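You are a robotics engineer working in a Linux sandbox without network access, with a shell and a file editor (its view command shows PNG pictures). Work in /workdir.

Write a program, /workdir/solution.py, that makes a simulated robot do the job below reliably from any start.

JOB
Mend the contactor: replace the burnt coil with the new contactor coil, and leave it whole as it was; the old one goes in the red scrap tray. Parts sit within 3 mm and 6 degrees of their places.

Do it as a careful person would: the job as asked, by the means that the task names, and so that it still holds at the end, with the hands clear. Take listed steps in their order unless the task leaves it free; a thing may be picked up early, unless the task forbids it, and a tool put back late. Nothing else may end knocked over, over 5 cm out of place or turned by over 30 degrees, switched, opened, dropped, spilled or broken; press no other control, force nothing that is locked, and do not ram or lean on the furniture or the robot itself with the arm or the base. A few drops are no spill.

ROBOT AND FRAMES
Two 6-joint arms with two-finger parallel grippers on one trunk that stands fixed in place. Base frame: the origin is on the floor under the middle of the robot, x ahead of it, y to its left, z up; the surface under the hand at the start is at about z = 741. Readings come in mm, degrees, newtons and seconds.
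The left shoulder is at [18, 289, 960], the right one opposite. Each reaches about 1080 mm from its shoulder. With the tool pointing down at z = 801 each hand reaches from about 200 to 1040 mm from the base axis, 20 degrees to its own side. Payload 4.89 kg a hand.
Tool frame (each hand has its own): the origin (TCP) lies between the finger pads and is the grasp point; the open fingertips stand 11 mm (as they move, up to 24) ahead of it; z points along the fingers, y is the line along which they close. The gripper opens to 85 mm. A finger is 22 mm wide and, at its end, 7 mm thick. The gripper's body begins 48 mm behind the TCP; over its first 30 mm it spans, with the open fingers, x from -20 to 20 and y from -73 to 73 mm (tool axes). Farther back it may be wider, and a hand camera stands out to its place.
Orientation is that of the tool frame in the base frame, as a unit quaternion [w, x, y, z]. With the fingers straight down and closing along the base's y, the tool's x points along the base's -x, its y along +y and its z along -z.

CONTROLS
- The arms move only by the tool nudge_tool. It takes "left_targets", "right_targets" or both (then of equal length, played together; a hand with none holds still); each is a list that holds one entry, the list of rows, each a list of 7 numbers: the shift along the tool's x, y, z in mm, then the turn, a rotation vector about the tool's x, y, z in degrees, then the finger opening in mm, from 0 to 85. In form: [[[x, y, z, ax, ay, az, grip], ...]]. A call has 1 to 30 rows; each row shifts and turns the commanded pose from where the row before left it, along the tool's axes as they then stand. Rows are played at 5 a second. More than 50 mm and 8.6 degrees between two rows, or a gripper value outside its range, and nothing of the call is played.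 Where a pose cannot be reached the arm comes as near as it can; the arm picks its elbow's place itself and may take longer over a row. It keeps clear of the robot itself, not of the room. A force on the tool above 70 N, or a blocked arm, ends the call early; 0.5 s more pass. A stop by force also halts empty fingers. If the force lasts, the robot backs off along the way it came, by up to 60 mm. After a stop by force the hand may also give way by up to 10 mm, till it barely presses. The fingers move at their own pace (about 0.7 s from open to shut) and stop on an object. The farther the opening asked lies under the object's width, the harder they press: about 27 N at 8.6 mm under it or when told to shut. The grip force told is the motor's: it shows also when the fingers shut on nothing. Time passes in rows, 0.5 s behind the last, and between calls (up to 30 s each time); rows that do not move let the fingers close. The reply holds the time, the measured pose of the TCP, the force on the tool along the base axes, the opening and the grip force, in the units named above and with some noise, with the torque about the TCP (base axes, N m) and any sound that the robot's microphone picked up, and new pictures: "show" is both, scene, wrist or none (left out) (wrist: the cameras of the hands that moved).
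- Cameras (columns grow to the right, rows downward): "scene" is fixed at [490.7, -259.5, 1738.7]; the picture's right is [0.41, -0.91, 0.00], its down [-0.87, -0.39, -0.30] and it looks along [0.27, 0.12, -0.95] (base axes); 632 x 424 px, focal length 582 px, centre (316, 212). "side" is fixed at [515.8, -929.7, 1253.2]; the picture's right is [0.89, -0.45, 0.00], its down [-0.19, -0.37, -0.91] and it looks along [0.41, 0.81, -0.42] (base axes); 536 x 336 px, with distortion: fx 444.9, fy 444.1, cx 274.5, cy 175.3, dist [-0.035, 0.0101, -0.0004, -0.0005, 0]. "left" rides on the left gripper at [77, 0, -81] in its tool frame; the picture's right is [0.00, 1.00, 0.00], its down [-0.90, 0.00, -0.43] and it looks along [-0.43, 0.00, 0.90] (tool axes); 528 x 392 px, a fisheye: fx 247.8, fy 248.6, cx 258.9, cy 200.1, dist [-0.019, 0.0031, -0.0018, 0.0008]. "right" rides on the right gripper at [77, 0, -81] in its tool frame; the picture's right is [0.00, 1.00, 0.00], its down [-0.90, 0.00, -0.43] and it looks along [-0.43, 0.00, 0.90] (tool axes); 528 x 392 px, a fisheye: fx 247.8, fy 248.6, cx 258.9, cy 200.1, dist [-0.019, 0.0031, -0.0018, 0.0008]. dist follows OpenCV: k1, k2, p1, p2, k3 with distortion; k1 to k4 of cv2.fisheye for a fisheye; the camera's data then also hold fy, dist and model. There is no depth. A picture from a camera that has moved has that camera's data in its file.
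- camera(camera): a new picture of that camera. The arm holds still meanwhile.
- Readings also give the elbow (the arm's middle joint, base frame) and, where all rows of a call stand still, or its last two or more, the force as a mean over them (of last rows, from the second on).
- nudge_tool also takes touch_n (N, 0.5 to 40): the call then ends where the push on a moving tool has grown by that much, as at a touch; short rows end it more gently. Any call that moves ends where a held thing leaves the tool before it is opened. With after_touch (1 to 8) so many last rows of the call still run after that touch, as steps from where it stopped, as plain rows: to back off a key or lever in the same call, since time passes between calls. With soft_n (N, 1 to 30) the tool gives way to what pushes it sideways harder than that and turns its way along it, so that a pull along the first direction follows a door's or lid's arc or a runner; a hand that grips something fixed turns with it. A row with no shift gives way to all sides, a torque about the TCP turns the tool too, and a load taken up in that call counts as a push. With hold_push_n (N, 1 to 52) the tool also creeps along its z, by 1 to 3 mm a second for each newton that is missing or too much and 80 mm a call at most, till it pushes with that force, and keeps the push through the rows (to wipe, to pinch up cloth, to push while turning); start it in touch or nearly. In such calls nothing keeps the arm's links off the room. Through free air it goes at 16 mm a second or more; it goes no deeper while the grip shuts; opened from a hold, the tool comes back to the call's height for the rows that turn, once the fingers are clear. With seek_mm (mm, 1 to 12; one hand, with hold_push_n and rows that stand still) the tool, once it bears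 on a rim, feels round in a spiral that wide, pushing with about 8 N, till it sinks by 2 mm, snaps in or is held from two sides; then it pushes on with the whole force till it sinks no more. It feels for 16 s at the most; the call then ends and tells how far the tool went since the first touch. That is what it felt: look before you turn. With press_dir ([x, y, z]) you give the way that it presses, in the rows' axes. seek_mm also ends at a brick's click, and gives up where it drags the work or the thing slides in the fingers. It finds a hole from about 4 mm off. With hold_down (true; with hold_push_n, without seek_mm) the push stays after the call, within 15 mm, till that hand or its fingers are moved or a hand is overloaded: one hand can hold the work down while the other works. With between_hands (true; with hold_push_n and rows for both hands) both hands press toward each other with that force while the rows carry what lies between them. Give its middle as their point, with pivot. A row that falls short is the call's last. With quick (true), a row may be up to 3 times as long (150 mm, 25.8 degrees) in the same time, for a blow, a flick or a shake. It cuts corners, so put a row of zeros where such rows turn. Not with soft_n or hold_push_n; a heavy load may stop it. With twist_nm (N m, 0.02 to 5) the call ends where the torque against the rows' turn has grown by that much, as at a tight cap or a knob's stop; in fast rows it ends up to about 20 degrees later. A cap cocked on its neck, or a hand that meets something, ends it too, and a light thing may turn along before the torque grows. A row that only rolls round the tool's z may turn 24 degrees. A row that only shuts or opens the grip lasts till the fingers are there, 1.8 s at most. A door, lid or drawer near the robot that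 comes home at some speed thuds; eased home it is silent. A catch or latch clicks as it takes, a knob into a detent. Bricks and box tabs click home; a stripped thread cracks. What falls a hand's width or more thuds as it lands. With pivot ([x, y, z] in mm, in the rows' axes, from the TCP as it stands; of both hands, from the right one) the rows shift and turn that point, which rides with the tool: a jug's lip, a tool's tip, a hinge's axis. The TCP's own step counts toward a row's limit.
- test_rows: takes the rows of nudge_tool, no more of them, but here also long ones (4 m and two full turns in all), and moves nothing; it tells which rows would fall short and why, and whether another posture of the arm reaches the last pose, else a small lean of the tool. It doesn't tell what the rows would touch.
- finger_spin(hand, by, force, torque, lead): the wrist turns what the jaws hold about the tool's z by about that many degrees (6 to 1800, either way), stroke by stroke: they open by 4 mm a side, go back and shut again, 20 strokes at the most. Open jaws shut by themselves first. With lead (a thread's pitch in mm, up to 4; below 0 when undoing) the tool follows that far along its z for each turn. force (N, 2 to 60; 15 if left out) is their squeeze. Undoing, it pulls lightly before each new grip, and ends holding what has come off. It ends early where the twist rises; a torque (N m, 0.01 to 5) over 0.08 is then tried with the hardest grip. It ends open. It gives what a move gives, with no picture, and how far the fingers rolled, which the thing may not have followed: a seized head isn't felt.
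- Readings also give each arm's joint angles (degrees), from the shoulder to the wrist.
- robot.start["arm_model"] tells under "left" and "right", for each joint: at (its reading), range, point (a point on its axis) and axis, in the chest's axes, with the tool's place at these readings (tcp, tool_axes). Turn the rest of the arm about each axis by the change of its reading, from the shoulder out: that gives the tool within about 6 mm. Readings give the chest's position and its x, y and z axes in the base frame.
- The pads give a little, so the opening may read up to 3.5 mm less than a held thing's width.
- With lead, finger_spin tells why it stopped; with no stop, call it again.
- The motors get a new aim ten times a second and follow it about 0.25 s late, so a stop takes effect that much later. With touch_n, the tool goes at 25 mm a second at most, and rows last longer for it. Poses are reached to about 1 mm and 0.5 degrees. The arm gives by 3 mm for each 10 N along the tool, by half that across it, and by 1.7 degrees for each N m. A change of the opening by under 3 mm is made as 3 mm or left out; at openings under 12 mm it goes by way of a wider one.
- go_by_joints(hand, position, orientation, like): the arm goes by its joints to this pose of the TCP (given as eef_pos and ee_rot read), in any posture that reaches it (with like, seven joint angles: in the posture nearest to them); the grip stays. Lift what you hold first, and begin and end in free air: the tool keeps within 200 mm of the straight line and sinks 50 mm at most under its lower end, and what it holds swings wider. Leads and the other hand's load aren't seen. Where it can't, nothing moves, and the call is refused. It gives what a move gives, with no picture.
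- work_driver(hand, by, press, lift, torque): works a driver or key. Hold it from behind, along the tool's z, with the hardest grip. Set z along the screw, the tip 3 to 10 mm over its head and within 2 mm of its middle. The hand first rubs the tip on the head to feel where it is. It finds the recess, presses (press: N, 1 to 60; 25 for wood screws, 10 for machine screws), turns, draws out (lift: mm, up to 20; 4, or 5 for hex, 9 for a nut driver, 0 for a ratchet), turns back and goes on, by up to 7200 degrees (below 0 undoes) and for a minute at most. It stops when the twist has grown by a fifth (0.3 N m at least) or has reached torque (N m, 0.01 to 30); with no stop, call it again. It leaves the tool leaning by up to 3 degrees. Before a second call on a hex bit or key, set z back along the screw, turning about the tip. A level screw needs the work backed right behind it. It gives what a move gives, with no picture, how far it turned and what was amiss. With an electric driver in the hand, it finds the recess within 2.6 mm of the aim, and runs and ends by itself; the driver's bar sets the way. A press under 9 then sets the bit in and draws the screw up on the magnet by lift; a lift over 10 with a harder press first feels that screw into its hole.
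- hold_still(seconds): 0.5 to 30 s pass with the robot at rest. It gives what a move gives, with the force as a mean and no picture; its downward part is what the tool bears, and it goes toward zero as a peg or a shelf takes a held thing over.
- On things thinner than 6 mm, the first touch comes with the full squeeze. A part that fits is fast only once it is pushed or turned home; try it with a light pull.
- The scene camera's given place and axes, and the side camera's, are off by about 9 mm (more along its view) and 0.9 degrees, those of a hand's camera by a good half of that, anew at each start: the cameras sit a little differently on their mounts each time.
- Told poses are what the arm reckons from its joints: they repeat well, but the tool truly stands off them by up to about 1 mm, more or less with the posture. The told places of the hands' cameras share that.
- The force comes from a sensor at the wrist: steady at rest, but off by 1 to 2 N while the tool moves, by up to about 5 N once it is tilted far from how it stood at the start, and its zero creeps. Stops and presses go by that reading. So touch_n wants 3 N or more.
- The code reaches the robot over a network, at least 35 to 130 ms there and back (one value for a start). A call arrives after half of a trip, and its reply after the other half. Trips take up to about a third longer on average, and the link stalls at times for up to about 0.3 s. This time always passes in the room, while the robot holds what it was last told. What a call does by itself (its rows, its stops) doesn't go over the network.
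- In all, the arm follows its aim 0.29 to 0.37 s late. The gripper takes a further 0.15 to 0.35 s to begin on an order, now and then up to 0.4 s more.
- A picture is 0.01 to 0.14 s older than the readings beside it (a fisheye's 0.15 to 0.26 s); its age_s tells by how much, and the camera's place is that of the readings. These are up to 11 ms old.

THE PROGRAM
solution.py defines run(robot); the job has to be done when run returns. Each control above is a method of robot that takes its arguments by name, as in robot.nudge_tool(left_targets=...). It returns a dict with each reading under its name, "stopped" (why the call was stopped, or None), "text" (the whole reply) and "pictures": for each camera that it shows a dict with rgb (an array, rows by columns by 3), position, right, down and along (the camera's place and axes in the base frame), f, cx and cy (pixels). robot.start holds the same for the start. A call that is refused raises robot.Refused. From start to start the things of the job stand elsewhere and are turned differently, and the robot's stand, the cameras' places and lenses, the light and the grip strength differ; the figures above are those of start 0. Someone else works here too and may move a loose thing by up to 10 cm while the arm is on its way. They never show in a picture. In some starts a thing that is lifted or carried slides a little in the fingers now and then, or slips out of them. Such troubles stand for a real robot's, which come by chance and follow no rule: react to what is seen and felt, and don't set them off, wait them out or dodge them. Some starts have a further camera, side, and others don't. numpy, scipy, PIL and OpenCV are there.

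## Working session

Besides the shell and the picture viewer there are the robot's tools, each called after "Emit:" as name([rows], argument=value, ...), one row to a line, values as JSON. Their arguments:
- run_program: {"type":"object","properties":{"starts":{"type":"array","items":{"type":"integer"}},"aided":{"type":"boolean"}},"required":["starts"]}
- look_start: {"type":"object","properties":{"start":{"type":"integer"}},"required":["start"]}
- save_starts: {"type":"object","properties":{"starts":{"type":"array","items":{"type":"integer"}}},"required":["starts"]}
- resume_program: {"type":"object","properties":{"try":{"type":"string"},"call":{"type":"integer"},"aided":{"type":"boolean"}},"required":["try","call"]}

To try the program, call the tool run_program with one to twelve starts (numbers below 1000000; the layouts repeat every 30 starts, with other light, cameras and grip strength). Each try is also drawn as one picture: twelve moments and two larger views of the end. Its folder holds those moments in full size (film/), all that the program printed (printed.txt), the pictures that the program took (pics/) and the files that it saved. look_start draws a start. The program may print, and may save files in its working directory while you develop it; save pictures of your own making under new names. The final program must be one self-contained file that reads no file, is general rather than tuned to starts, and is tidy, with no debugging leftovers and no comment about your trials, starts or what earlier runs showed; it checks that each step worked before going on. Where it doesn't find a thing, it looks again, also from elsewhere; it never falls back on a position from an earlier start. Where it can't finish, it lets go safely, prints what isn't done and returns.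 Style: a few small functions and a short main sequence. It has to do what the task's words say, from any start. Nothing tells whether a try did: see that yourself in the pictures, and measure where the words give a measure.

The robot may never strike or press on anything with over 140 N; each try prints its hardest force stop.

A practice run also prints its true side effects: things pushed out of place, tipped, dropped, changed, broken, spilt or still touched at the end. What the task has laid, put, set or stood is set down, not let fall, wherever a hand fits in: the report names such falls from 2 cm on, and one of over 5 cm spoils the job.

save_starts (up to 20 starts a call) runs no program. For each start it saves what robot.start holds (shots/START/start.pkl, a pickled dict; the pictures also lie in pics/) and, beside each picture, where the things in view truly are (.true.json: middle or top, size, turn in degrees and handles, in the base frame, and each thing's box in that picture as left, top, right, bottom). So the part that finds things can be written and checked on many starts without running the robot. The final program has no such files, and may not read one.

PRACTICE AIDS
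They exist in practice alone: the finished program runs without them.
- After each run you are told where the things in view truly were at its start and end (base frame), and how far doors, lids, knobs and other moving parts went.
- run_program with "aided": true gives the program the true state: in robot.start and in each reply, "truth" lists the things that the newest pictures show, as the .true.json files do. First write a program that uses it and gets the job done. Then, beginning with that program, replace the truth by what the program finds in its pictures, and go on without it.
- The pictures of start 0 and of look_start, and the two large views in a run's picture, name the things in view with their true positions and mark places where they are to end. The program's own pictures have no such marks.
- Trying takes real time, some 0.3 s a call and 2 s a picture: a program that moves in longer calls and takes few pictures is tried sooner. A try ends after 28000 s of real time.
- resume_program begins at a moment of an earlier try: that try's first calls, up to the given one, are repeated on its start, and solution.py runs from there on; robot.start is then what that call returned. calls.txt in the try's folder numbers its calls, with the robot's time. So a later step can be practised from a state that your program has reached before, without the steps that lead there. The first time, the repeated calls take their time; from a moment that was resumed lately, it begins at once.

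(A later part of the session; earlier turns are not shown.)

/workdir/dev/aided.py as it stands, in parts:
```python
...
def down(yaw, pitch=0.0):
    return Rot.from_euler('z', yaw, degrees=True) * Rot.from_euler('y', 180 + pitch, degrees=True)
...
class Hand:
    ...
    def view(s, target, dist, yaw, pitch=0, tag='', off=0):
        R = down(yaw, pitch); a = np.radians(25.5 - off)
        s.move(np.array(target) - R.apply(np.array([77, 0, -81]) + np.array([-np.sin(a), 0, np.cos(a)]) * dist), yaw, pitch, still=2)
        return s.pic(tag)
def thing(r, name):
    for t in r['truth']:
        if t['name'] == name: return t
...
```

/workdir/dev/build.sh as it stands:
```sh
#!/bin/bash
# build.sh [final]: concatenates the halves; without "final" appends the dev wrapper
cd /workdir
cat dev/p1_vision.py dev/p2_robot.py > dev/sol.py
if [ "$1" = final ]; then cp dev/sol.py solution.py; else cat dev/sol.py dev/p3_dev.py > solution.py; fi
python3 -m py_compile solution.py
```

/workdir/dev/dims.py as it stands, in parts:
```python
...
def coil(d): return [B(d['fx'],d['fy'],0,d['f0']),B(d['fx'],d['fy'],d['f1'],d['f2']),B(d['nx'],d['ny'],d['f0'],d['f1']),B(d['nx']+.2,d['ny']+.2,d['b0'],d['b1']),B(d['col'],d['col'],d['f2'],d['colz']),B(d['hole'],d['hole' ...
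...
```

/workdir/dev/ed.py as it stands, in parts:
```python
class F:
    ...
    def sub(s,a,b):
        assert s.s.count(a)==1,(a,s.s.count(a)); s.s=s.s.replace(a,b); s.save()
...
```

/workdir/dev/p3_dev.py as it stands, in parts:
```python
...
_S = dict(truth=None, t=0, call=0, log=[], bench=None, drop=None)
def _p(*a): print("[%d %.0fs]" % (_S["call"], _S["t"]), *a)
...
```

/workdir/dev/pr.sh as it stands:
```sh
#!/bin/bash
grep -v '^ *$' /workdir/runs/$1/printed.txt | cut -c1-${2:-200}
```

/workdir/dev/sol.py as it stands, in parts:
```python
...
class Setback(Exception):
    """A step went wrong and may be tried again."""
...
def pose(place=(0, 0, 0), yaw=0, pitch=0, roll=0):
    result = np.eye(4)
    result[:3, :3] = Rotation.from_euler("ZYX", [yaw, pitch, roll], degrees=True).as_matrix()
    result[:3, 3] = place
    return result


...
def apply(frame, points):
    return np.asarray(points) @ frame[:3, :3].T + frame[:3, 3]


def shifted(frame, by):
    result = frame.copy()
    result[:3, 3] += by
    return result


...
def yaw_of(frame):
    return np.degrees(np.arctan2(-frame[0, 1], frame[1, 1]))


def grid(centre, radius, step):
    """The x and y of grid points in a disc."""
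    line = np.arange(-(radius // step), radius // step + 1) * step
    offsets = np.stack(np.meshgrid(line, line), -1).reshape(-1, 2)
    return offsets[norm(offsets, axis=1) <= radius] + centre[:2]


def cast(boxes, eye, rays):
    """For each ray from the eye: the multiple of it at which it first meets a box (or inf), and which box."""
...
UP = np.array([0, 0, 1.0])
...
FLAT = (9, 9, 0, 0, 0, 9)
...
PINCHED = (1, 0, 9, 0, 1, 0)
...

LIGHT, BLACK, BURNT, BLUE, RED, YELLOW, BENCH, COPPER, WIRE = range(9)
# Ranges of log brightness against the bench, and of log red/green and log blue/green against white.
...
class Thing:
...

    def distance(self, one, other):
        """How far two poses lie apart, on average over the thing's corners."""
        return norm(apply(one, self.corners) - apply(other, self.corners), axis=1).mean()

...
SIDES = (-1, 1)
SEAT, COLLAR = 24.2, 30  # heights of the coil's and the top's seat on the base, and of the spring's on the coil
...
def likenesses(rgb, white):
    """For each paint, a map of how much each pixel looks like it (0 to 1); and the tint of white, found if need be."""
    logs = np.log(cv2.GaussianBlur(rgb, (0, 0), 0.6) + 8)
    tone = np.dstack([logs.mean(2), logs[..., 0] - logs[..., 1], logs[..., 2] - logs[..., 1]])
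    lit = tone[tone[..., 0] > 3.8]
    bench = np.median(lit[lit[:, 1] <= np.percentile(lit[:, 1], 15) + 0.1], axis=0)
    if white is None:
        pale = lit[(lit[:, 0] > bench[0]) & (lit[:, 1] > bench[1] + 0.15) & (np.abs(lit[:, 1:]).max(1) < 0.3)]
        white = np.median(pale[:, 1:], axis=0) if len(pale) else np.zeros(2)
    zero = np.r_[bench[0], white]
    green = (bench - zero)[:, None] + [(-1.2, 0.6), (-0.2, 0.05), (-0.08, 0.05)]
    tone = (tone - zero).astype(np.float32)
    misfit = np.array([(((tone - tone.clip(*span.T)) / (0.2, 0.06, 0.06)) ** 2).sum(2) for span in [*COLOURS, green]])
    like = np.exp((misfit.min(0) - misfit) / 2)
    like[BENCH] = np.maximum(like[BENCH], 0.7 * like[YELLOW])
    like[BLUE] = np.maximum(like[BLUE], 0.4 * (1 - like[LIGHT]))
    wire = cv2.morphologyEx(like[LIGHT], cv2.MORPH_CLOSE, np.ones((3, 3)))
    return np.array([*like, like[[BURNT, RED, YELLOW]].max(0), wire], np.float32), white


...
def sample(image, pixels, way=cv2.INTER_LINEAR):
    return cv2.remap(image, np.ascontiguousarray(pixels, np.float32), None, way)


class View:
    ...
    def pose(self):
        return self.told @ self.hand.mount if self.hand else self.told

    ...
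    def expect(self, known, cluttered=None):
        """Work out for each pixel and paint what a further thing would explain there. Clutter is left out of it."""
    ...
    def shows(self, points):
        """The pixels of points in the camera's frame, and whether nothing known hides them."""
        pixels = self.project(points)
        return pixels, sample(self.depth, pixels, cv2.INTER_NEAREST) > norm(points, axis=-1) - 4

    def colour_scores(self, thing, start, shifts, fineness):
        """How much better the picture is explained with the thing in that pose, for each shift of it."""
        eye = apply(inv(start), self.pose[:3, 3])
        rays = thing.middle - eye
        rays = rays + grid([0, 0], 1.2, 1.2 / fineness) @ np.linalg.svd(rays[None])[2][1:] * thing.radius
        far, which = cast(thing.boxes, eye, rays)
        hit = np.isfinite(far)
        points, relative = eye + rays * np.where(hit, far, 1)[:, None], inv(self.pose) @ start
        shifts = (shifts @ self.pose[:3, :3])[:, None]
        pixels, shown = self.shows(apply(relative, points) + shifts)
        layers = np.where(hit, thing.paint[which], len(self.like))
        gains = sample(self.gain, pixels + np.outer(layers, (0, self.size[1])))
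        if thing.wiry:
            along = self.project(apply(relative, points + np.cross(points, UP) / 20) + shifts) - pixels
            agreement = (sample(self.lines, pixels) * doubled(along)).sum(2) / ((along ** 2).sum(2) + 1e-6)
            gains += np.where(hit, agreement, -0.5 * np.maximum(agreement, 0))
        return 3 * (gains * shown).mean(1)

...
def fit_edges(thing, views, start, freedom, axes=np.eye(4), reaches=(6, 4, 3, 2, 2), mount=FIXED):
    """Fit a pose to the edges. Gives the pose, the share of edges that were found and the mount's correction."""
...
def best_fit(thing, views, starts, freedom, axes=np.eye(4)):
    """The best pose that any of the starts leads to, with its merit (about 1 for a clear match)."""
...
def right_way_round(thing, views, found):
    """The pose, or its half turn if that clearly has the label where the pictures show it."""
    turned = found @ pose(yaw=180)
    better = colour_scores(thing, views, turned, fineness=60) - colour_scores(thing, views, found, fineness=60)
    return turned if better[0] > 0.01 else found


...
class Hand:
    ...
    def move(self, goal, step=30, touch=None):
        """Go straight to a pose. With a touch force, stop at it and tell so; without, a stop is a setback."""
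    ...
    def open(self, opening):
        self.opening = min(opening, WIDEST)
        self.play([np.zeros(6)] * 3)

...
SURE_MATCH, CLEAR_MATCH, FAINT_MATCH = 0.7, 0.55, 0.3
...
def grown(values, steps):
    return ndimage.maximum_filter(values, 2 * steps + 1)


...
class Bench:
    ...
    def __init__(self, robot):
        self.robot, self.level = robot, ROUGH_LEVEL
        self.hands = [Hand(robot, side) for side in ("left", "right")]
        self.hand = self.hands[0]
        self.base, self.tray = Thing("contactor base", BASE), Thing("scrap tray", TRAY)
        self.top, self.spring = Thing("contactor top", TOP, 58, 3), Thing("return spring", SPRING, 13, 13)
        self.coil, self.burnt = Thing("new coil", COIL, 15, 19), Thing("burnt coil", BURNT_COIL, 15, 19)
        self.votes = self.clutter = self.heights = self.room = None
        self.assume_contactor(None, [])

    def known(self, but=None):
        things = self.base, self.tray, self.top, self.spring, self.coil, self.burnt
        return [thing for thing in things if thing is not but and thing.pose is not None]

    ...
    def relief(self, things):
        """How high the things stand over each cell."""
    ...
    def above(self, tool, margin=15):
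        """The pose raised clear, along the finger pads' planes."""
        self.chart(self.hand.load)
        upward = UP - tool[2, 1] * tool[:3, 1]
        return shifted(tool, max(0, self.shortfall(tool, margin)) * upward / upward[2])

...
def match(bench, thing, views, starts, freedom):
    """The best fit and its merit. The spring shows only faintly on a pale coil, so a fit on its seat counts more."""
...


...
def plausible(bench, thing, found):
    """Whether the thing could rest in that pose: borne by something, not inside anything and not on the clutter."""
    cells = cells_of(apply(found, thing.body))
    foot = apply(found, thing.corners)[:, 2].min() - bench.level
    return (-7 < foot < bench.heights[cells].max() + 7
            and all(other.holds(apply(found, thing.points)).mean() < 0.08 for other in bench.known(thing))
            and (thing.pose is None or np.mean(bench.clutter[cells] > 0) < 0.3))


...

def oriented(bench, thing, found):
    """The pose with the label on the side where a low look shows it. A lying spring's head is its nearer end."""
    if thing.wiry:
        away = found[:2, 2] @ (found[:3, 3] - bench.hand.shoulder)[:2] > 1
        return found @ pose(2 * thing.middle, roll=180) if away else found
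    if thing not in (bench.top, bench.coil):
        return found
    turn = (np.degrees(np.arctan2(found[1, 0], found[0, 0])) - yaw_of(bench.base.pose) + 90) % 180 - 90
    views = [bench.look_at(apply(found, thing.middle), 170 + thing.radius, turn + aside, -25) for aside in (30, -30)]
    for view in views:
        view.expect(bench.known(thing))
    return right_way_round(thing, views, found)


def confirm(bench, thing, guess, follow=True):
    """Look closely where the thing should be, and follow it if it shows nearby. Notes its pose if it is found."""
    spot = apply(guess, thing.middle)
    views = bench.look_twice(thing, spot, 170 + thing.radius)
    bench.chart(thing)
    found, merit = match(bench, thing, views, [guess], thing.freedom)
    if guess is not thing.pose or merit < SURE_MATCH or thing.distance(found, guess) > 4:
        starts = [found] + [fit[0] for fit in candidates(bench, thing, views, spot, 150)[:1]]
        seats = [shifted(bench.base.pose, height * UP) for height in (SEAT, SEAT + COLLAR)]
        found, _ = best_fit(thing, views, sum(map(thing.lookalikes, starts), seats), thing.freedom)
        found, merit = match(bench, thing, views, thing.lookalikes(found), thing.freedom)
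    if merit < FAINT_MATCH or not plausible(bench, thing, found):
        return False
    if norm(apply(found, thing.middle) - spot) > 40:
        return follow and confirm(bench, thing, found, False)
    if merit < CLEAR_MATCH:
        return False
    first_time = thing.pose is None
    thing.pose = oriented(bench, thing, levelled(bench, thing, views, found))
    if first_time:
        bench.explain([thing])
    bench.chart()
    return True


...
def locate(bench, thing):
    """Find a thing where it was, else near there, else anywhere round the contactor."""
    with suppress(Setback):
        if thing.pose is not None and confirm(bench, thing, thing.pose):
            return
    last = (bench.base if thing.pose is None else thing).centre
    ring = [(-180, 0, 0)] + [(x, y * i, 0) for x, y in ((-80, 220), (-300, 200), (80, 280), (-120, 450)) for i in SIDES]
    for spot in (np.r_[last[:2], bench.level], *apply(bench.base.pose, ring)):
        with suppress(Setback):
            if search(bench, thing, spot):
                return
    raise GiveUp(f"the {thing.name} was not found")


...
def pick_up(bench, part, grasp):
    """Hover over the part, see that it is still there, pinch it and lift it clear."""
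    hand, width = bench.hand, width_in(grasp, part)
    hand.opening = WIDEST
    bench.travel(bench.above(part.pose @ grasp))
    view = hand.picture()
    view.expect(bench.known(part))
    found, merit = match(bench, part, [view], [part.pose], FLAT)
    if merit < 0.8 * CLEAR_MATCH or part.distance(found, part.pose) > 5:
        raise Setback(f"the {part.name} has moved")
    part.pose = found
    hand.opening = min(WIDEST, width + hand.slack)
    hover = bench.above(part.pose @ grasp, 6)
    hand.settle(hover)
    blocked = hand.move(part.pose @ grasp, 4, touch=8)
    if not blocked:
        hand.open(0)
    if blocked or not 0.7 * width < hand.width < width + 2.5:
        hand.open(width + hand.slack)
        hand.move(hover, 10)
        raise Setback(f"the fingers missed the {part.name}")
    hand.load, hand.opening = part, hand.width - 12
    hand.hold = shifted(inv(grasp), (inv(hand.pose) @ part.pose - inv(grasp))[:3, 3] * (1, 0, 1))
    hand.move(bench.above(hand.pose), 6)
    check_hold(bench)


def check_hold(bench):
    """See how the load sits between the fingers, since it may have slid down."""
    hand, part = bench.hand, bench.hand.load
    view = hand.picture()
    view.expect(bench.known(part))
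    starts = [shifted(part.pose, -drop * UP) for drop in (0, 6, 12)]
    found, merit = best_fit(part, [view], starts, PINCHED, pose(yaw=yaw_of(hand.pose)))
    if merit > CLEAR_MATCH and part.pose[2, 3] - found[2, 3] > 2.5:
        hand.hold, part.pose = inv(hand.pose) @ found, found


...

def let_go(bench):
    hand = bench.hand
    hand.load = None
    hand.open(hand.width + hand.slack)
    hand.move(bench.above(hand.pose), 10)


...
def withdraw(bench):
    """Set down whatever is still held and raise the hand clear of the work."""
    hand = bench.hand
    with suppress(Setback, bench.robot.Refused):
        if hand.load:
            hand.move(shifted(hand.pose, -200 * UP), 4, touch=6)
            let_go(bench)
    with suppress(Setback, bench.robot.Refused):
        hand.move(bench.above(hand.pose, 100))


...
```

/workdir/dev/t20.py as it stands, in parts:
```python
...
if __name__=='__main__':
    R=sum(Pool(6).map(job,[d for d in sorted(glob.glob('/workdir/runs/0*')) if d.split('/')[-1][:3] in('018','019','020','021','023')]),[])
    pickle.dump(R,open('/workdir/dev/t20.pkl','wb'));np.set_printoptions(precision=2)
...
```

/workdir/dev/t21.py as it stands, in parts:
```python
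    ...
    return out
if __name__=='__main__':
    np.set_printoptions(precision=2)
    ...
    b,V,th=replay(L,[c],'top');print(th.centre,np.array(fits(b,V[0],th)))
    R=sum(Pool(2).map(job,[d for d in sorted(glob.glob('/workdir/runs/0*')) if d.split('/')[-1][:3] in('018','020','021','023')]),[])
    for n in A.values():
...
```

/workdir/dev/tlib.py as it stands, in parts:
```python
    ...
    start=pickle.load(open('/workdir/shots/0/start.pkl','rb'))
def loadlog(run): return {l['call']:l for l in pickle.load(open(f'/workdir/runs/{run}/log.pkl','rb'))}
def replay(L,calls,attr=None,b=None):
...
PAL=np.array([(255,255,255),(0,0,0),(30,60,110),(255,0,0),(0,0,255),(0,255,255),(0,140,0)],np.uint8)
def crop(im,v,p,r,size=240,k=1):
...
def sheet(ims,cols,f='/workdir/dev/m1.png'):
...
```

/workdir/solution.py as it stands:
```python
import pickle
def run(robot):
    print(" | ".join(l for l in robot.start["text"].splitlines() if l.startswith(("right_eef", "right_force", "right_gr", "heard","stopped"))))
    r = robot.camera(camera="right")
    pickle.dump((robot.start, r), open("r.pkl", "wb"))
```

```bash
cd /workdir/dev && cat ed.py && python3 - <<'E'
from ed import F
f=F(1)
f.sub("LIGHT, BLACK, BURNT, BLUE, RED, YELLOW, BENCH, COPPER, WIRE = range(9)","LIGHT, BLACK, BURNT, BLUE, RED, YELLOW, BENCH, COPPER, WIRE, BESIDE = range(10)")
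f.sub('''    def distance(self, one, other):''','''    def surface(self, eye, fineness):
        """The points on the thing, or beside it, that a fan of rays from the eye meets; and their paints."""
        rays = self.middle - eye
        rays = rays + grid([0, 0], 1.2, 1.2 / fineness) @ np.linalg.svd(rays[None])[2][1:] * self.radius
        far, which = cast(self.boxes, eye, rays)
        hit = np.isfinite(far)
        return eye + rays * np.where(hit, far, 1)[:, None], np.where(hit, self.paint[which], BESIDE)

    def distance(self, one, other):''')
f.sub('''        eye = apply(inv(start), self.pose[:3, 3])
        rays = thing.middle - eye
        rays = rays + grid([0, 0], 1.2, 1.2 / fineness) @ np.linalg.svd(rays[None])[2][1:] * thing.radius
        far, which = cast(thing.boxes, eye, rays)
        hit = np.isfinite(far)
        points, relative = eye + rays * np.where(hit, far, 1)[:, None], inv(self.pose) @ start
        shifts = (shifts @ self.pose[:3, :3])[:, None]
        pixels, shown = self.shows(apply(relative, points) + shifts)
        layers = np.where(hit, thing.paint[which], len(self.like))
        gains = sample(self.gain, pixels + np.outer(layers, (0, self.size[1])))
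''','''        points, paints = thing.surface(apply(inv(start), self.pose[:3, 3]), fineness)
        relative, shifts = inv(self.pose) @ start, (shifts @ self.pose[:3, :3])[:, None]
        pixels, shown = self.shows(apply(relative, points) + shifts)
        gains = sample(self.gain, pixels + np.outer(paints, (0, self.size[1])))
''')
f.sub("np.where(hit, agreement, -0.5 * np.maximum(agreement, 0))","np.where(paints == BESIDE, -0.5 * np.maximum(agreement, 0), agreement)")
f.sub('''    def colour_scores(self, thing, start, shifts, fineness):''','''    def shows_blue(self, thing, place):
        """Whether the picture is blue where the thing, in that place, would be."""
        points, paints = thing.surface(apply(inv(place), self.pose[:3, 3]), 30)
        pixels, shown = self.shows(apply(inv(self.pose) @ place, points)[None])
        return (sample(self.like[BLUE], pixels) * shown - 0.3)[0, paints == BLUE].sum() > 0

    def colour_scores(self, thing, start, shifts, fineness):''')
f=F(2)
f.sub('''    """Whether the thing could rest in that pose: borne by something, not inside anything and not on the clutter."""''',
      '''    """Whether the thing could rest in that pose: on the bench or a known thing, not inside one or on the clutter."""''')
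f.sub("-7 < foot < bench.heights[cells].max() + 7","-7 < foot < grown(bench.relief(bench.known(thing)), 2)[cells].max() + 7")
f.sub('''        view.expect(bench.known(thing))
    return right_way_round(thing, views, found)
''','''        view.expect(bench.known(thing))
    views = showing(bench, thing, views, found)
    return right_way_round(thing, views, found) if views else found
''')
f.sub('''def oriented(bench, thing, found):''','''def showing(bench, thing, views, found):
    """The views that really show the thing. The new coil's blue band tells it from other pale things of its size."""
    return [view for view in views if thing is not bench.coil or view.shows_blue(thing, found)]


def oriented(bench, thing, found):''')
f.sub('''    if merit < CLEAR_MATCH:
        return False
    first_time''','''    if merit < CLEAR_MATCH or not showing(bench, thing, views, found):
        return False
    first_time''')
f.sub('''    ring = [(-180, 0, 0)] + [(x, y * i, 0) for x, y in ((-80, 220), (-300, 200), (80, 280), (-120, 450)) for i in SIDES]
''','''    ring = [(-180, 0, 0), (130, 0, 0)]
    ring += [(x, y * i, 0) for x, y in ((-80, 220), (-300, 200), (80, 280), (-120, 450)) for i in SIDES]
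''')
f.sub('''    hand.move(bench.above(hand.pose), 6)
    check_hold(bench)
''','''    hand.move(bench.above(hand.pose), 6)
    if check_hold(bench) > 15:
        put_down_here(bench)
        raise Setback(f"the {part.name} slid too far in the fingers")
''')
f.sub('''    """See how the load sits between the fingers, since it may have slid down."""''','''    """See how the load sits between the fingers. Tells how far it has slid down since it was last seen."""''')
f.sub('''    starts = [shifted(part.pose, -drop * UP) for drop in (0, 6, 12)]
    found, merit = best_fit(part, [view], starts, PINCHED, pose(yaw=yaw_of(hand.pose)))
    if merit > CLEAR_MATCH and part.pose[2, 3] - found[2, 3] > 2.5:
        hand.hold, part.pose = inv(hand.pose) @ found, found
''','''    overlap = apply(part.pose, part.corners)[:, 2].max() - apply(hand.pose, 20 * UP)[2]
    starts = [shifted(part.pose, -drop * UP) for drop in np.arange(0, max(overlap, 7), 6)]
    found, merit = best_fit(part, [view], starts, PINCHED, pose(yaw=yaw_of(hand.pose)))
    slide = part.pose[2, 3] - found[2, 3]
    if merit < CLEAR_MATCH or slide < 2.5:
        return 0
    hand.hold, part.pose = inv(hand.pose) @ found, found
    return slide
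''')
f.sub('''def let_go(bench):''','''def put_down_here(bench):
    bench.hand.move(shifted(bench.hand.pose, -200 * UP), 3, touch=6)
    let_go(bench)


def let_go(bench):''')
f.sub('''            hand.move(shifted(hand.pose, -200 * UP), 4, touch=6)
            let_go(bench)
    with''','''            put_down_here(bench)
    with''')
E
cd .. && dev/build.sh && awk 'length>120' dev/sol.py; grep -n "put_down_here\|shows_blue\|showing(" dev/sol.py
```

```text
class F:
    def __init__(s,n): s.n={1:'/workdir/dev/p1_vision.py',2:'/workdir/dev/p2_robot.py',3:'/workdir/dev/p3_dev.py'}[n]; s.s=open(s.n).read()
    def sub(s,a,b):
        assert s.s.count(a)==1,(a,s.s.count(a)); s.s=s.s.replace(a,b); s.save()
    def between(s,a,b,new):
        i=s.s.index(a);j=s.s.index(b,i) if b else len(s.s); s.s=s.s[:i]+new+s.s[j:]; s.save()
    def save(s): open(s.n,'w').write(s.s)
337:    def shows_blue(self, thing, place):
835:def showing(bench, thing, views, found):
837:    return [view for view in views if thing is not bench.coil or view.shows_blue(thing, found)]
851:    views = showing(bench, thing, views, found)
870:    if merit < CLEAR_MATCH or not showing(bench, thing, views, found):
1008:        put_down_here(bench)
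1046:def put_down_here(bench):
1157:            put_down_here(bench)
```

```bash
cd /workdir/dev && python3 - <<'E'
from ed import F
f=F(3)
f.sub("DROPS = False; SEED = 0","DROPS = False; SEED = 0; SLIDE = 30")
f.sub('''_run = run
''','''_check = check_hold
def check_hold(b):
    h = b.hand
    if SLIDE and not _S.get("slid"):
        _S["slid"] = 1; up, load, w = h.pose, h.load, h.opening
        h.move(shifted(up, -100 * UP), 3, touch=5); h.load = None; h.open(w + 24); h.move(shifted(h.pose, SLIDE * UP), 6); h.open(0)
        h.load, h.opening = load, w; h.move(up, 6); _p("INJECT slide")
    return _check(b)
_run = run
''')
E
cd .. && dev/build.sh
```

```text
(no output)
```

Emit:
run_program(starts=[146,133,176,169], aided=true)

```text
start 146: the program ran to its end; ended at 625 s after 379 calls; force stops 0; side effects: none; picture: runs/027_start146/film.png
truly, at the start (base frame, mm): contactor coil middle [930.0, -129.0, 760.0], turned -113.0 degrees; contactor top middle [799.0, -227.0, 807.0], turned -76.0 degrees; scrap top [648.0, -139.0, 747.0], turned 156.0 degrees; plug-in timer middle [643.0, 104.0, 776.0], turned -69.0 degrees; plug-in timer middle [664.0, 18.0, 776.0], turned -84.0 degrees; auxiliary contact block middle [731.0, 123.0, 761.0], turned -85.0 degrees; red scrap tray middle [648.0, -139.0, 757.0], turned 156.0 degrees; duct cover middle [813.0, 94.0, 749.0], turned -73.0 degrees; duct cover middle [879.0, 110.0, 749.0], turned -78.0 degrees
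truly, at the end (base frame, mm): contactor coil middle [798.0, -227.0, 784.0], turned -76.0 degrees; contactor top middle [799.0, -227.0, 807.0], turned -76.0 degrees; burnt coil middle [648.0, -142.0, 764.0], turned -70.0 degrees; scrap top [648.0, -139.0, 747.0], turned 156.0 degrees; red scrap tray middle [648.0, -139.0, 757.0], turned 156.0 degrees; plug-in timer middle [664.0, 18.0, 776.0], turned -84.0 degrees; plug-in timer middle [643.0, 104.0, 776.0], turned -69.0 degrees; auxiliary contact block middle [731.0, 123.0, 761.0], turned -85.0 degrees; duct cover middle [813.0, 94.0, 749.0], turned -73.0 degrees; fuse cartridge middle [673.0, 558.0, 768.0], turned -76.0 degrees; fuse cartridge middle [662.0, 621.0, 768.0], turned -76.0 degrees; duct cover middle [879.0, 110.0, 749.0], turned -78.0 degrees; fuse cartridge middle [643.0, 682.0, 768.0], turned -76.0 degrees

start 133: the program ran to its end; ended at 728 s after 439 calls; force stops 0; side effects: none; picture: runs/027_start133/film.png
truly, at the start (base frame, mm): contactor coil middle [674.0, -223.0, 763.0], turned 23.0 degrees; contactor top middle [700.0, -427.0, 810.0], turned -92.0 degrees; scrap top [696.0, -577.0, 750.0], turned -95.0 degrees; red scrap tray middle [696.0, -577.0, 760.0], turned -95.0 degrees; plug-in timer middle [639.0, -67.0, 780.0], turned -85.0 degrees; plug-in timer middle [636.0, -155.0, 780.0], turned -100.0 degrees
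truly, at the end (base frame, mm): contactor coil middle [699.0, -427.0, 787.0], turned -92.0 degrees; contactor top middle [700.0, -427.0, 810.0], turned -92.0 degrees; burnt coil middle [696.0, -577.0, 767.0], turned -95.0 degrees; scrap top [696.0, -577.0, 750.0], turned -95.0 degrees; red scrap tray middle [696.0, -577.0, 760.0], turned -95.0 degrees; leaflet middle [939.0, -509.0, 879.0], turned -83.0 degrees

start 176: the program ran to its end; ended at 533 s after 331 calls; force stops 0; side effects: none; picture: runs/027_start176/film.png
truly, at the start (base frame, mm): contactor coil middle [930.0, -129.0, 747.0], turned -113.0 degrees; contactor top middle [799.0, -227.0, 794.0], turned -76.0 degrees; scrap top [648.0, -139.0, 734.0], turned 156.0 degrees; plug-in timer middle [643.0, 104.0, 764.0], turned -69.0 degrees; plug-in timer middle [664.0, 18.0, 764.0], turned -84.0 degrees; auxiliary contact block middle [731.0, 123.0, 748.0], turned -85.0 degrees; red scrap tray middle [648.0, -139.0, 744.0], turned 156.0 degrees; duct cover middle [813.0, 94.0, 736.0], turned -73.0 degrees
truly, at the end (base frame, mm): contactor coil middle [798.0, -227.0, 771.0], turned -76.0 degrees; contactor top middle [799.0, -227.0, 794.0], turned -76.0 degrees; burnt coil middle [648.0, -142.0, 751.0], turned -70.0 degrees; scrap top [648.0, -139.0, 734.0], turned 156.0 degrees; red scrap tray middle [648.0, -139.0, 744.0], turned 156.0 degrees; plug-in timer middle [664.0, 18.0, 764.0], turned -84.0 degrees; plug-in timer middle [643.0, 104.0, 764.0], turned -69.0 degrees; auxiliary contact block middle [731.0, 123.0, 748.0], turned -85.0 degrees; duct cover middle [813.0, 94.0, 736.0], turned -73.0 degrees; fuse cartridge middle [673.0, 558.0, 755.0],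 turned -76.0 degrees; duct cover middle [879.0, 110.0, 736.0], turned -78.0 degrees; fuse cartridge middle [662.0, 621.0, 755.0], turned -76.0 degrees; fuse cartridge middle [643.0, 682.0, 755.0], turned -76.0 degrees

start 169: the program ran to its end; ended at 591 s after 349 calls; force stops 0; side effects: none; picture: runs/027_start169/film.png
truly, at the start (base frame, mm): contactor coil middle [922.0, -248.0, 757.0], turned 47.0 degrees; contactor top middle [790.0, -244.0, 804.0], turned -76.0 degrees; scrap top [826.0, -389.0, 744.0], turned -79.0 degrees; plug-in timer middle [634.0, 87.0, 773.0], turned -69.0 degrees; plug-in timer middle [656.0, 1.0, 773.0], turned -84.0 degrees; auxiliary contact block middle [722.0, 106.0, 758.0], turned -85.0 degrees; red scrap tray middle [826.0, -389.0, 754.0], turned -79.0 degrees; duct cover middle [804.0, 77.0, 746.0], turned -73.0 degrees
truly, at the end (base frame, mm): contactor coil middle [789.0, -245.0, 781.0], turned -76.0 degrees; contactor top middle [790.0, -244.0, 804.0], turned -76.0 degrees; burnt coil middle [825.0, -389.0, 761.0], turned -79.0 degrees; scrap top [826.0, -389.0, 744.0], turned -79.0 degrees; red scrap tray middle [826.0, -389.0, 754.0], turned -79.0 degrees; leaflet middle [1084.0, -235.0, 872.0], turned -71.0 degrees; fuse cartridge middle [664.0, 541.0, 765.0], turned -76.0 degrees; fuse cartridge middle [652.0, 604.0, 765.0], turned -76.0 degrees; fuse cartridge middle [633.0, 665.0, 765.0], turned -76.0 degrees
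```

```bash
cd /workdir && N=14 python3 dev/sm.py 027
```

```text
027_start133 OK [347 728s] end, cpu 149 no 0 feet 23.5 -1.2 0.3 4.3 -0.6 24.0 56.2 56.6 25.1 low new 0.98 tray 0.97 top 0.83 spring 0.58 burnt 0.79
    Trying again: the contactor top slipped out.
    [65 193s] confirm True [0.76, 0.9, 0.83] contactor top at [ 701. -427. 811.] yaw -1 tilt 0 | err [ 0.8 -0.3 -0.3] yaw -0.2 truetilt 0
    [76 222s] INJECT slide
    Trying again: the contactor top slid too far in the fingers.
    [88 241s] confirm True [0.97, 0.94] contactor top at [ 701. -427. 811.] yaw -1 tilt 0 | err [ 0.9 -0.4 -0.3] yaw 0.0 truetilt 0
    Trying again: the new coil slid too far in the fingers.
    [205 461s] confirm True [1.18, 1.14] new coil at [ 675. -225. 764.] yaw 114 tilt 0 | err [0.4 0.1 1.4] yaw -0.2 truetilt 0
    Trying again: the return spring slipped out.
    [253 557s] confirm True [-0.61, 1.41, 1.41] return spring at [ 556. -447. 757.] yaw -0 tilt 0 | err [ 0.9 -0.4 1.3] yaw -31.0 truetilt 0
027_start146 OK [296 625s] end, cpu 148 no 0 feet 21.1 -1.3 0.2 4.2 23.8 53.9 25.4 low new 0.93 tray 0.92 top 0.82 spring 0.60 burnt 0.77
    [21 57s] confirm False [0.62, 0.68, 0.68] new coil at [660. 20. 786.] yaw -170 tilt 166 | err [-270.2 149. 26.3] yaw -147.1 truetilt 0
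    [69 200s] INJECT slide
    [70 200s] hold [0.78, 0.78] seen-kept [0. 0. 0.] w 55.9 [-0.8 -0.1 95.9] err [ 0.8 0.5 -3.8] yaw 0.0 truetilt 0
    Trying again: the contactor top slid too far in the fingers.
    [81 220s] confirm True [0.95, 0.92] contactor top at [ 799. -226. 806.] yaw 14 tilt 0 | err [-0.4 -0.1 -1.9] yaw 0.0 truetilt 0
    Trying again: the new coil has moved.
    [192 442s] confirm True [-0.38, 1.18, 1.17] new coil at [ 889. -163. 760.] yaw -18 tilt 0 | err [-0.3 -0.3 -0.2] yaw -0.3 truetilt 0
027_start169 OK [273 591s] end, cpu 119 no 0 feet 23.1 -1.2 0.4 4.5 24.1 56.0 25.3 low new 0.70 tray 0.87 top 0.80 spring 0.56 burnt 0.81
    [20 57s] confirm False [0.77, 0.65, 0.68] new coil at [652. 0. 766.] yaw 7 tilt 162 | err [-269.7 248.2 8.6] yaw -130.2 truetilt 0
    [62 192s] INJECT slide
    Trying again: the contactor top slid too far in the fingers.
    [74 213s] confirm True [0.87, 0.87] contactor top at [ 790. -243. 804.] yaw 14 tilt 0 | err [-0.4 0.6 -0.8] yaw -0.3 truetilt 0
    [191 441s] label new coil 0.014
027_start176 OK [257 533s] end, cpu 123 no 0 feet -1.4 0.3 4.5 23.9 53.8 25.5 low new 0.98 tray 0.96 top 0.89 spring 0.61 burnt 0.87
    Trying again: the contactor top slipped out.
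    [74 207s] confirm True [0.81, 1.02, 0.97] contactor top at [ 799. -227. 795.] yaw 14 tilt 0 | err [ 0. 0. -0.3] yaw -0.3 truetilt 0
```

```bash
cd /workdir && cat > dev/t23.py <<'E'
from tlib import *
import re,os
from multiprocessing import Pool
def cases(d):
    run=d.split('/')[-1];out=[]
    if not os.path.exists(d+'/log.pkl'): return out
    L=loadlog(run);K=sorted(L)
    for l in open(d+'/printed.txt'):
        m=re.match(r'\[(\d+) \d+s\] confirm (\w+) \[(.+?)\] (new coil|return spring) at \[(.*?)\]',l)
        if not m: continue
        c=int(m[1])
        if c not in K: continue
        i=K.index(c);P=L[c]['poses'];B=P['contactor base'];p=np.array(m[5].split(),float)
        if norm(p[:2]-B[:2,3])>6: continue
        if m[4]=='new coil':
            if m[2]=='True' and i+1<len(K): out.append((run,0,K[i-3:i-1],K[i+1]))
        elif norm(P['new coil'][:2,3]-B[:2,3])<6: out.append((run,1,K[i-1:i+1],c))
    return [(r,pos,[dict(L[k],poses=L[c]['poses']) for k in ks]) for r,pos,ks,c in out]
def prep(case):
    run,pos,ls=case
    b,V,th=replay(dict(enumerate(ls)),[0,1],'spring');return b,V,th,shifted(b.coil.pose,COLLAR*UP)
def job(case):
    b,V,th,seat=prep(case)
    f,m=best_fit(th,V,[seat],FLAT)
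    return case[0],case[1],case[2][-1]['call'],m,norm((f-seat)[:2,3])
if __name__=='__main__':
    C=sum([cases(d) for d in sorted(glob.glob('/workdir/runs/0*')) if d.split('/')[-1][:3] in('018','020','021','023','027')],[])
    pickle.dump(C,open('/workdir/dev/t23.pkl','wb'))
    R=Pool(2).map(job,C);np.set_printoptions(precision=2)
    for pos in (1,0): print(pos,np.sort([r[3] for r in R if r[1]==pos]))
    print([(r[0],r[2],round(r[3],2),round(r[4],1)) for r in sorted(R,key=lambda r:r[3]) if r[1]][:6])
    print([(r[0],r[2],round(r[3],2),round(r[4],1)) for r in sorted(R,key=lambda r:-r[3]) if not r[1]][:4])
    print('offset',np.sort([r[4] for r in R if r[1]]))
E
OMP_NUM_THREADS=1 python3 dev/t23.py | sed 's/np.float64//g;s/np.float32//g'; dev/pr.sh 027_start169 170 | sed 's/  */ /g' | grep "new coil"; dev/pr.sh 027_start133 170 | sed 's/  */ /g' | grep -B2 "new coil slid"
```

```text
1 [0.5  0.52 0.52 0.52 0.53 0.53 0.53 0.56 0.57 0.57 0.58 0.58 0.58 0.58 0.58 0.59 0.59 0.59 0.6  0.6  0.6  0.61 0.61 0.61 0.61 0.61 0.62 0.62 0.62 0.62 0.62 0.63 0.64
 0.64 0.66 0.66 0.67 0.68 0.69 0.69 0.7  0.74 0.82]
0 [-0.22 -0.03 -0.02 -0.01 -0.01 -0.01 -0.    0.    0.01  0.01  0.02  0.04  0.04  0.05  0.05  0.05  0.05  0.06  0.06  0.06  0.07  0.07  0.08  0.08  0.08  0.09  0.12]
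[('018_start60', 200, (0.5), (3.1)), ('021_start91', 185, (0.52), (0.8)), ('018_start53', 213, (0.52), (1.2)), ('018_start63', 201, (0.52), (0.7)), ('021_start91', 197, (0.53), (1.0)), ('021_start92', 183, (0.53), (1.0))]
[('020_start102', 146, (0.12), (5.6)), ('020_start74', 155, (0.09), (4.5)), ('018_start72', 177, (0.08), (5.8)), ('018_start53', 183, (0.08), (0.2))]
offset [0.   0.   0.   0.   0.25 0.25 0.25 0.25 0.5  0.56 0.71 0.75 0.75 0.75 0.79 0.79 0.79 1.   1.03 1.03 1.12 1.25 1.25 1.25 1.25 1.25 1.25 1.27 1.27 1.27 1.46 1.5  1.52
 1.52 1.8  1.95 1.95 2.02 2.02 2.06 2.51 3.09 3.26]
[20 57s] confirm False [0.77, 0.65, 0.68] new coil at [652. 0. 766.] yaw 7 tilt 162 | err [-269.7 248.2 8.6] yaw -130.2 truetilt 0
[32 120s] label new coil 0.080
[32 120s] confirm True [0.52, 1.11, 1.06] new coil at [ 921. -247. 758.] yaw 138 tilt 0 | err [-1. 0.5 0.9] yaw 0.9 truetilt 0
[32 120s] confirm True [] new coil at [ 921. -247. 758.] yaw 138 tilt 0 | err [-1. 0.5 0.9] yaw 0.9 truetilt 0
[164 386s] label new coil 0.080
[164 386s] confirm True [1.11, 1.1] new coil at [ 922. -248. 758.] yaw 137 tilt 0 | err [-0.5 0.3 0.9] yaw 0.3 truetilt 0
[191 441s] label new coil 0.014
[191 441s] confirm True [0.7, 0.7] new coil at [ 789. -244. 782.] yaw 13 tilt 0 | err [-0.7 -0.2 1.1] yaw -0.5 truetilt 0
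[192 434s] hold [1.15, 1.21] seen-kept [0. 0. 0.] w 40.0 [-5.7 0.1 49.7] err [0.3 0.2 1.3] yaw -0.6 truetilt 0
[193 436s] let go: foot -0.6 F [-0.1, 0.6, -0.2]
Trying again: the new coil slid too far in the fingers.
```

```bash
cd /workdir && python3 - <<'E'
import sys; sys.path.insert(0,'dev')
from tlib import *
np.set_printoptions(precision=2)
L=loadlog('027_start169');K=sorted(L);i=K.index(191);T=L[K[i+1]]['poses']['new coil']
b,V,th=replay(L,K[i-3:i+1],'coil');ims=[]
for v in V:
    p=apply(T,th.middle);ims+=[crop(v.rgb[...,::-1],v,p,55,170),crop(PAL[v.like[:7].argmax(0)],v,p,55,170)]
    print(v.white,colour_scores(th,[v],T),v.shows_blue(th,T),100*(colour_scores(th,[v],T,fineness=60)-colour_scores(th,[v],T@pose(yaw=180),fineness=60)),fit_edges(th,[v],T,FLAT)[1])
sheet(ims,8)
E
```

```text
[ 0.03 -0.16] [0.28] True [3.17] 0.6124716858514214
[ 0.03 -0.16] [0.26] True [1.75] 0.5972053943993012
[ 0.03 -0.16] [0.56] True [0.72] 0.6688489237914004
[ 0.03 -0.16] [0.48] True [2.13] 0.63664644846338
```

View /workdir/dev/m1.png

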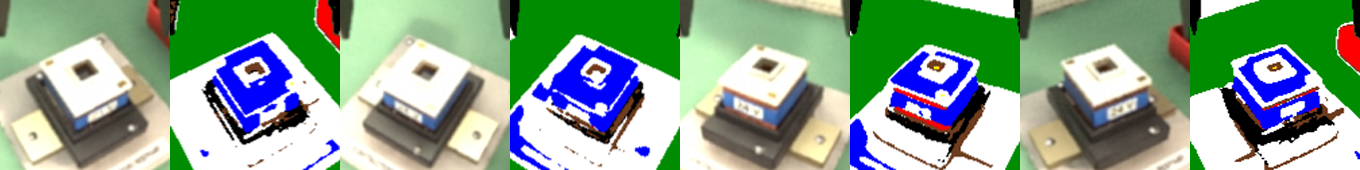

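```bash
cd /workdir/dev && python3 - <<'E'
from ed import F
f=F(1)
f.sub('''    tone = (tone - zero).astype(np.float32)
''','''    tone = (tone - zero).astype(np.float32)
    tone[logs.min(2) > np.log(230), 1:] = 0  # overexposed white has lost its tint
''')
f=F(3); f.sub("SLIDE = 30","SLIDE = 0")
E
cd .. && dev/build.sh && sed -i "s/'021','023')/'021','023','027')/;s/\[:8\]/[:4]/g" dev/t20.py && OMP_NUM_THREADS=1 python3 dev/t20.py;  OMP_NUM_THREADS=1 python3 dev/t23.py | sed 's/np.float64//g;s/np.float32//g' | head -3
```

```text
90
lowest blue
023_start146 25 0.75 [0.72 0.64 0.51 0.56] [0.   0.01 0.01 0.  ] [4.  3.2 6.6 6.4]
020_start58 25 1.17 [0.91 0.93 0.77 0.79] [0.7  0.69 0.59 0.66] [-1.2  2.7  7.5  7. ]
018_start58 27 1.14 [0.92 0.92 0.74 0.37] [0.73 0.71 0.58 0.86] [-0.9  2.5  7.   6.6]
027_start146 36 1.15 [0.93 0.95 0.72 0.6 ] [0.71 0.74 0.75 0.86] [6.  1.9 7.3 9.4]
lowest label
023_start133 133 1.11 [0.87 0.88 0.78 0.28] [0.75 0.83 0.89 0.12] [ 4.9  0.   6.8 -8.5]
027_start133 182 1.17 [0.88 0.88 0.78 0.3 ] [0.75 0.82 0.89 0.17] [ 4.9  0.   6.8 -7.4]
027_start133 205 1.14 [0.9  0.88 0.83 0.31] [0.77 0.82 0.9  0.16] [ 5.2 -0.   6.8 -6.8]
018_start64 26 1.2 [0.96 0.97 0.12 0.2 ] [0.81 0.69 0.04 0.07] [-0.8  3.7  0.   0. ]
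lowest merit [0.7, 0.75, 0.88, 0.88, 0.9, 0.92, 0.93, 0.93, 0.94, 0.95] colour [0.46 0.46 0.48 0.49 0.5  0.51 0.51 0.51 0.51 0.51]
1 [0.5  0.52 0.52 0.52 0.53 0.53 0.53 0.57 0.57 0.58 0.58 0.58 0.58 0.59 0.59 0.59 0.6  0.6  0.6  0.6  0.61 0.61 0.61 0.61 0.61 0.61 0.62 0.62 0.62 0.62 0.62 0.63 0.64
 0.64 0.66 0.66 0.67 0.68 0.69 0.69 0.7  0.74 0.82]
0 [-0.06 -0.03 -0.02 -0.01 -0.01 -0.01 -0.    0.    0.01  0.01  0.02  0.04  0.04  0.05  0.05  0.05  0.05  0.06  0.06  0.06  0.07  0.07  0.08  0.08  0.08  0.09  0.12]
```

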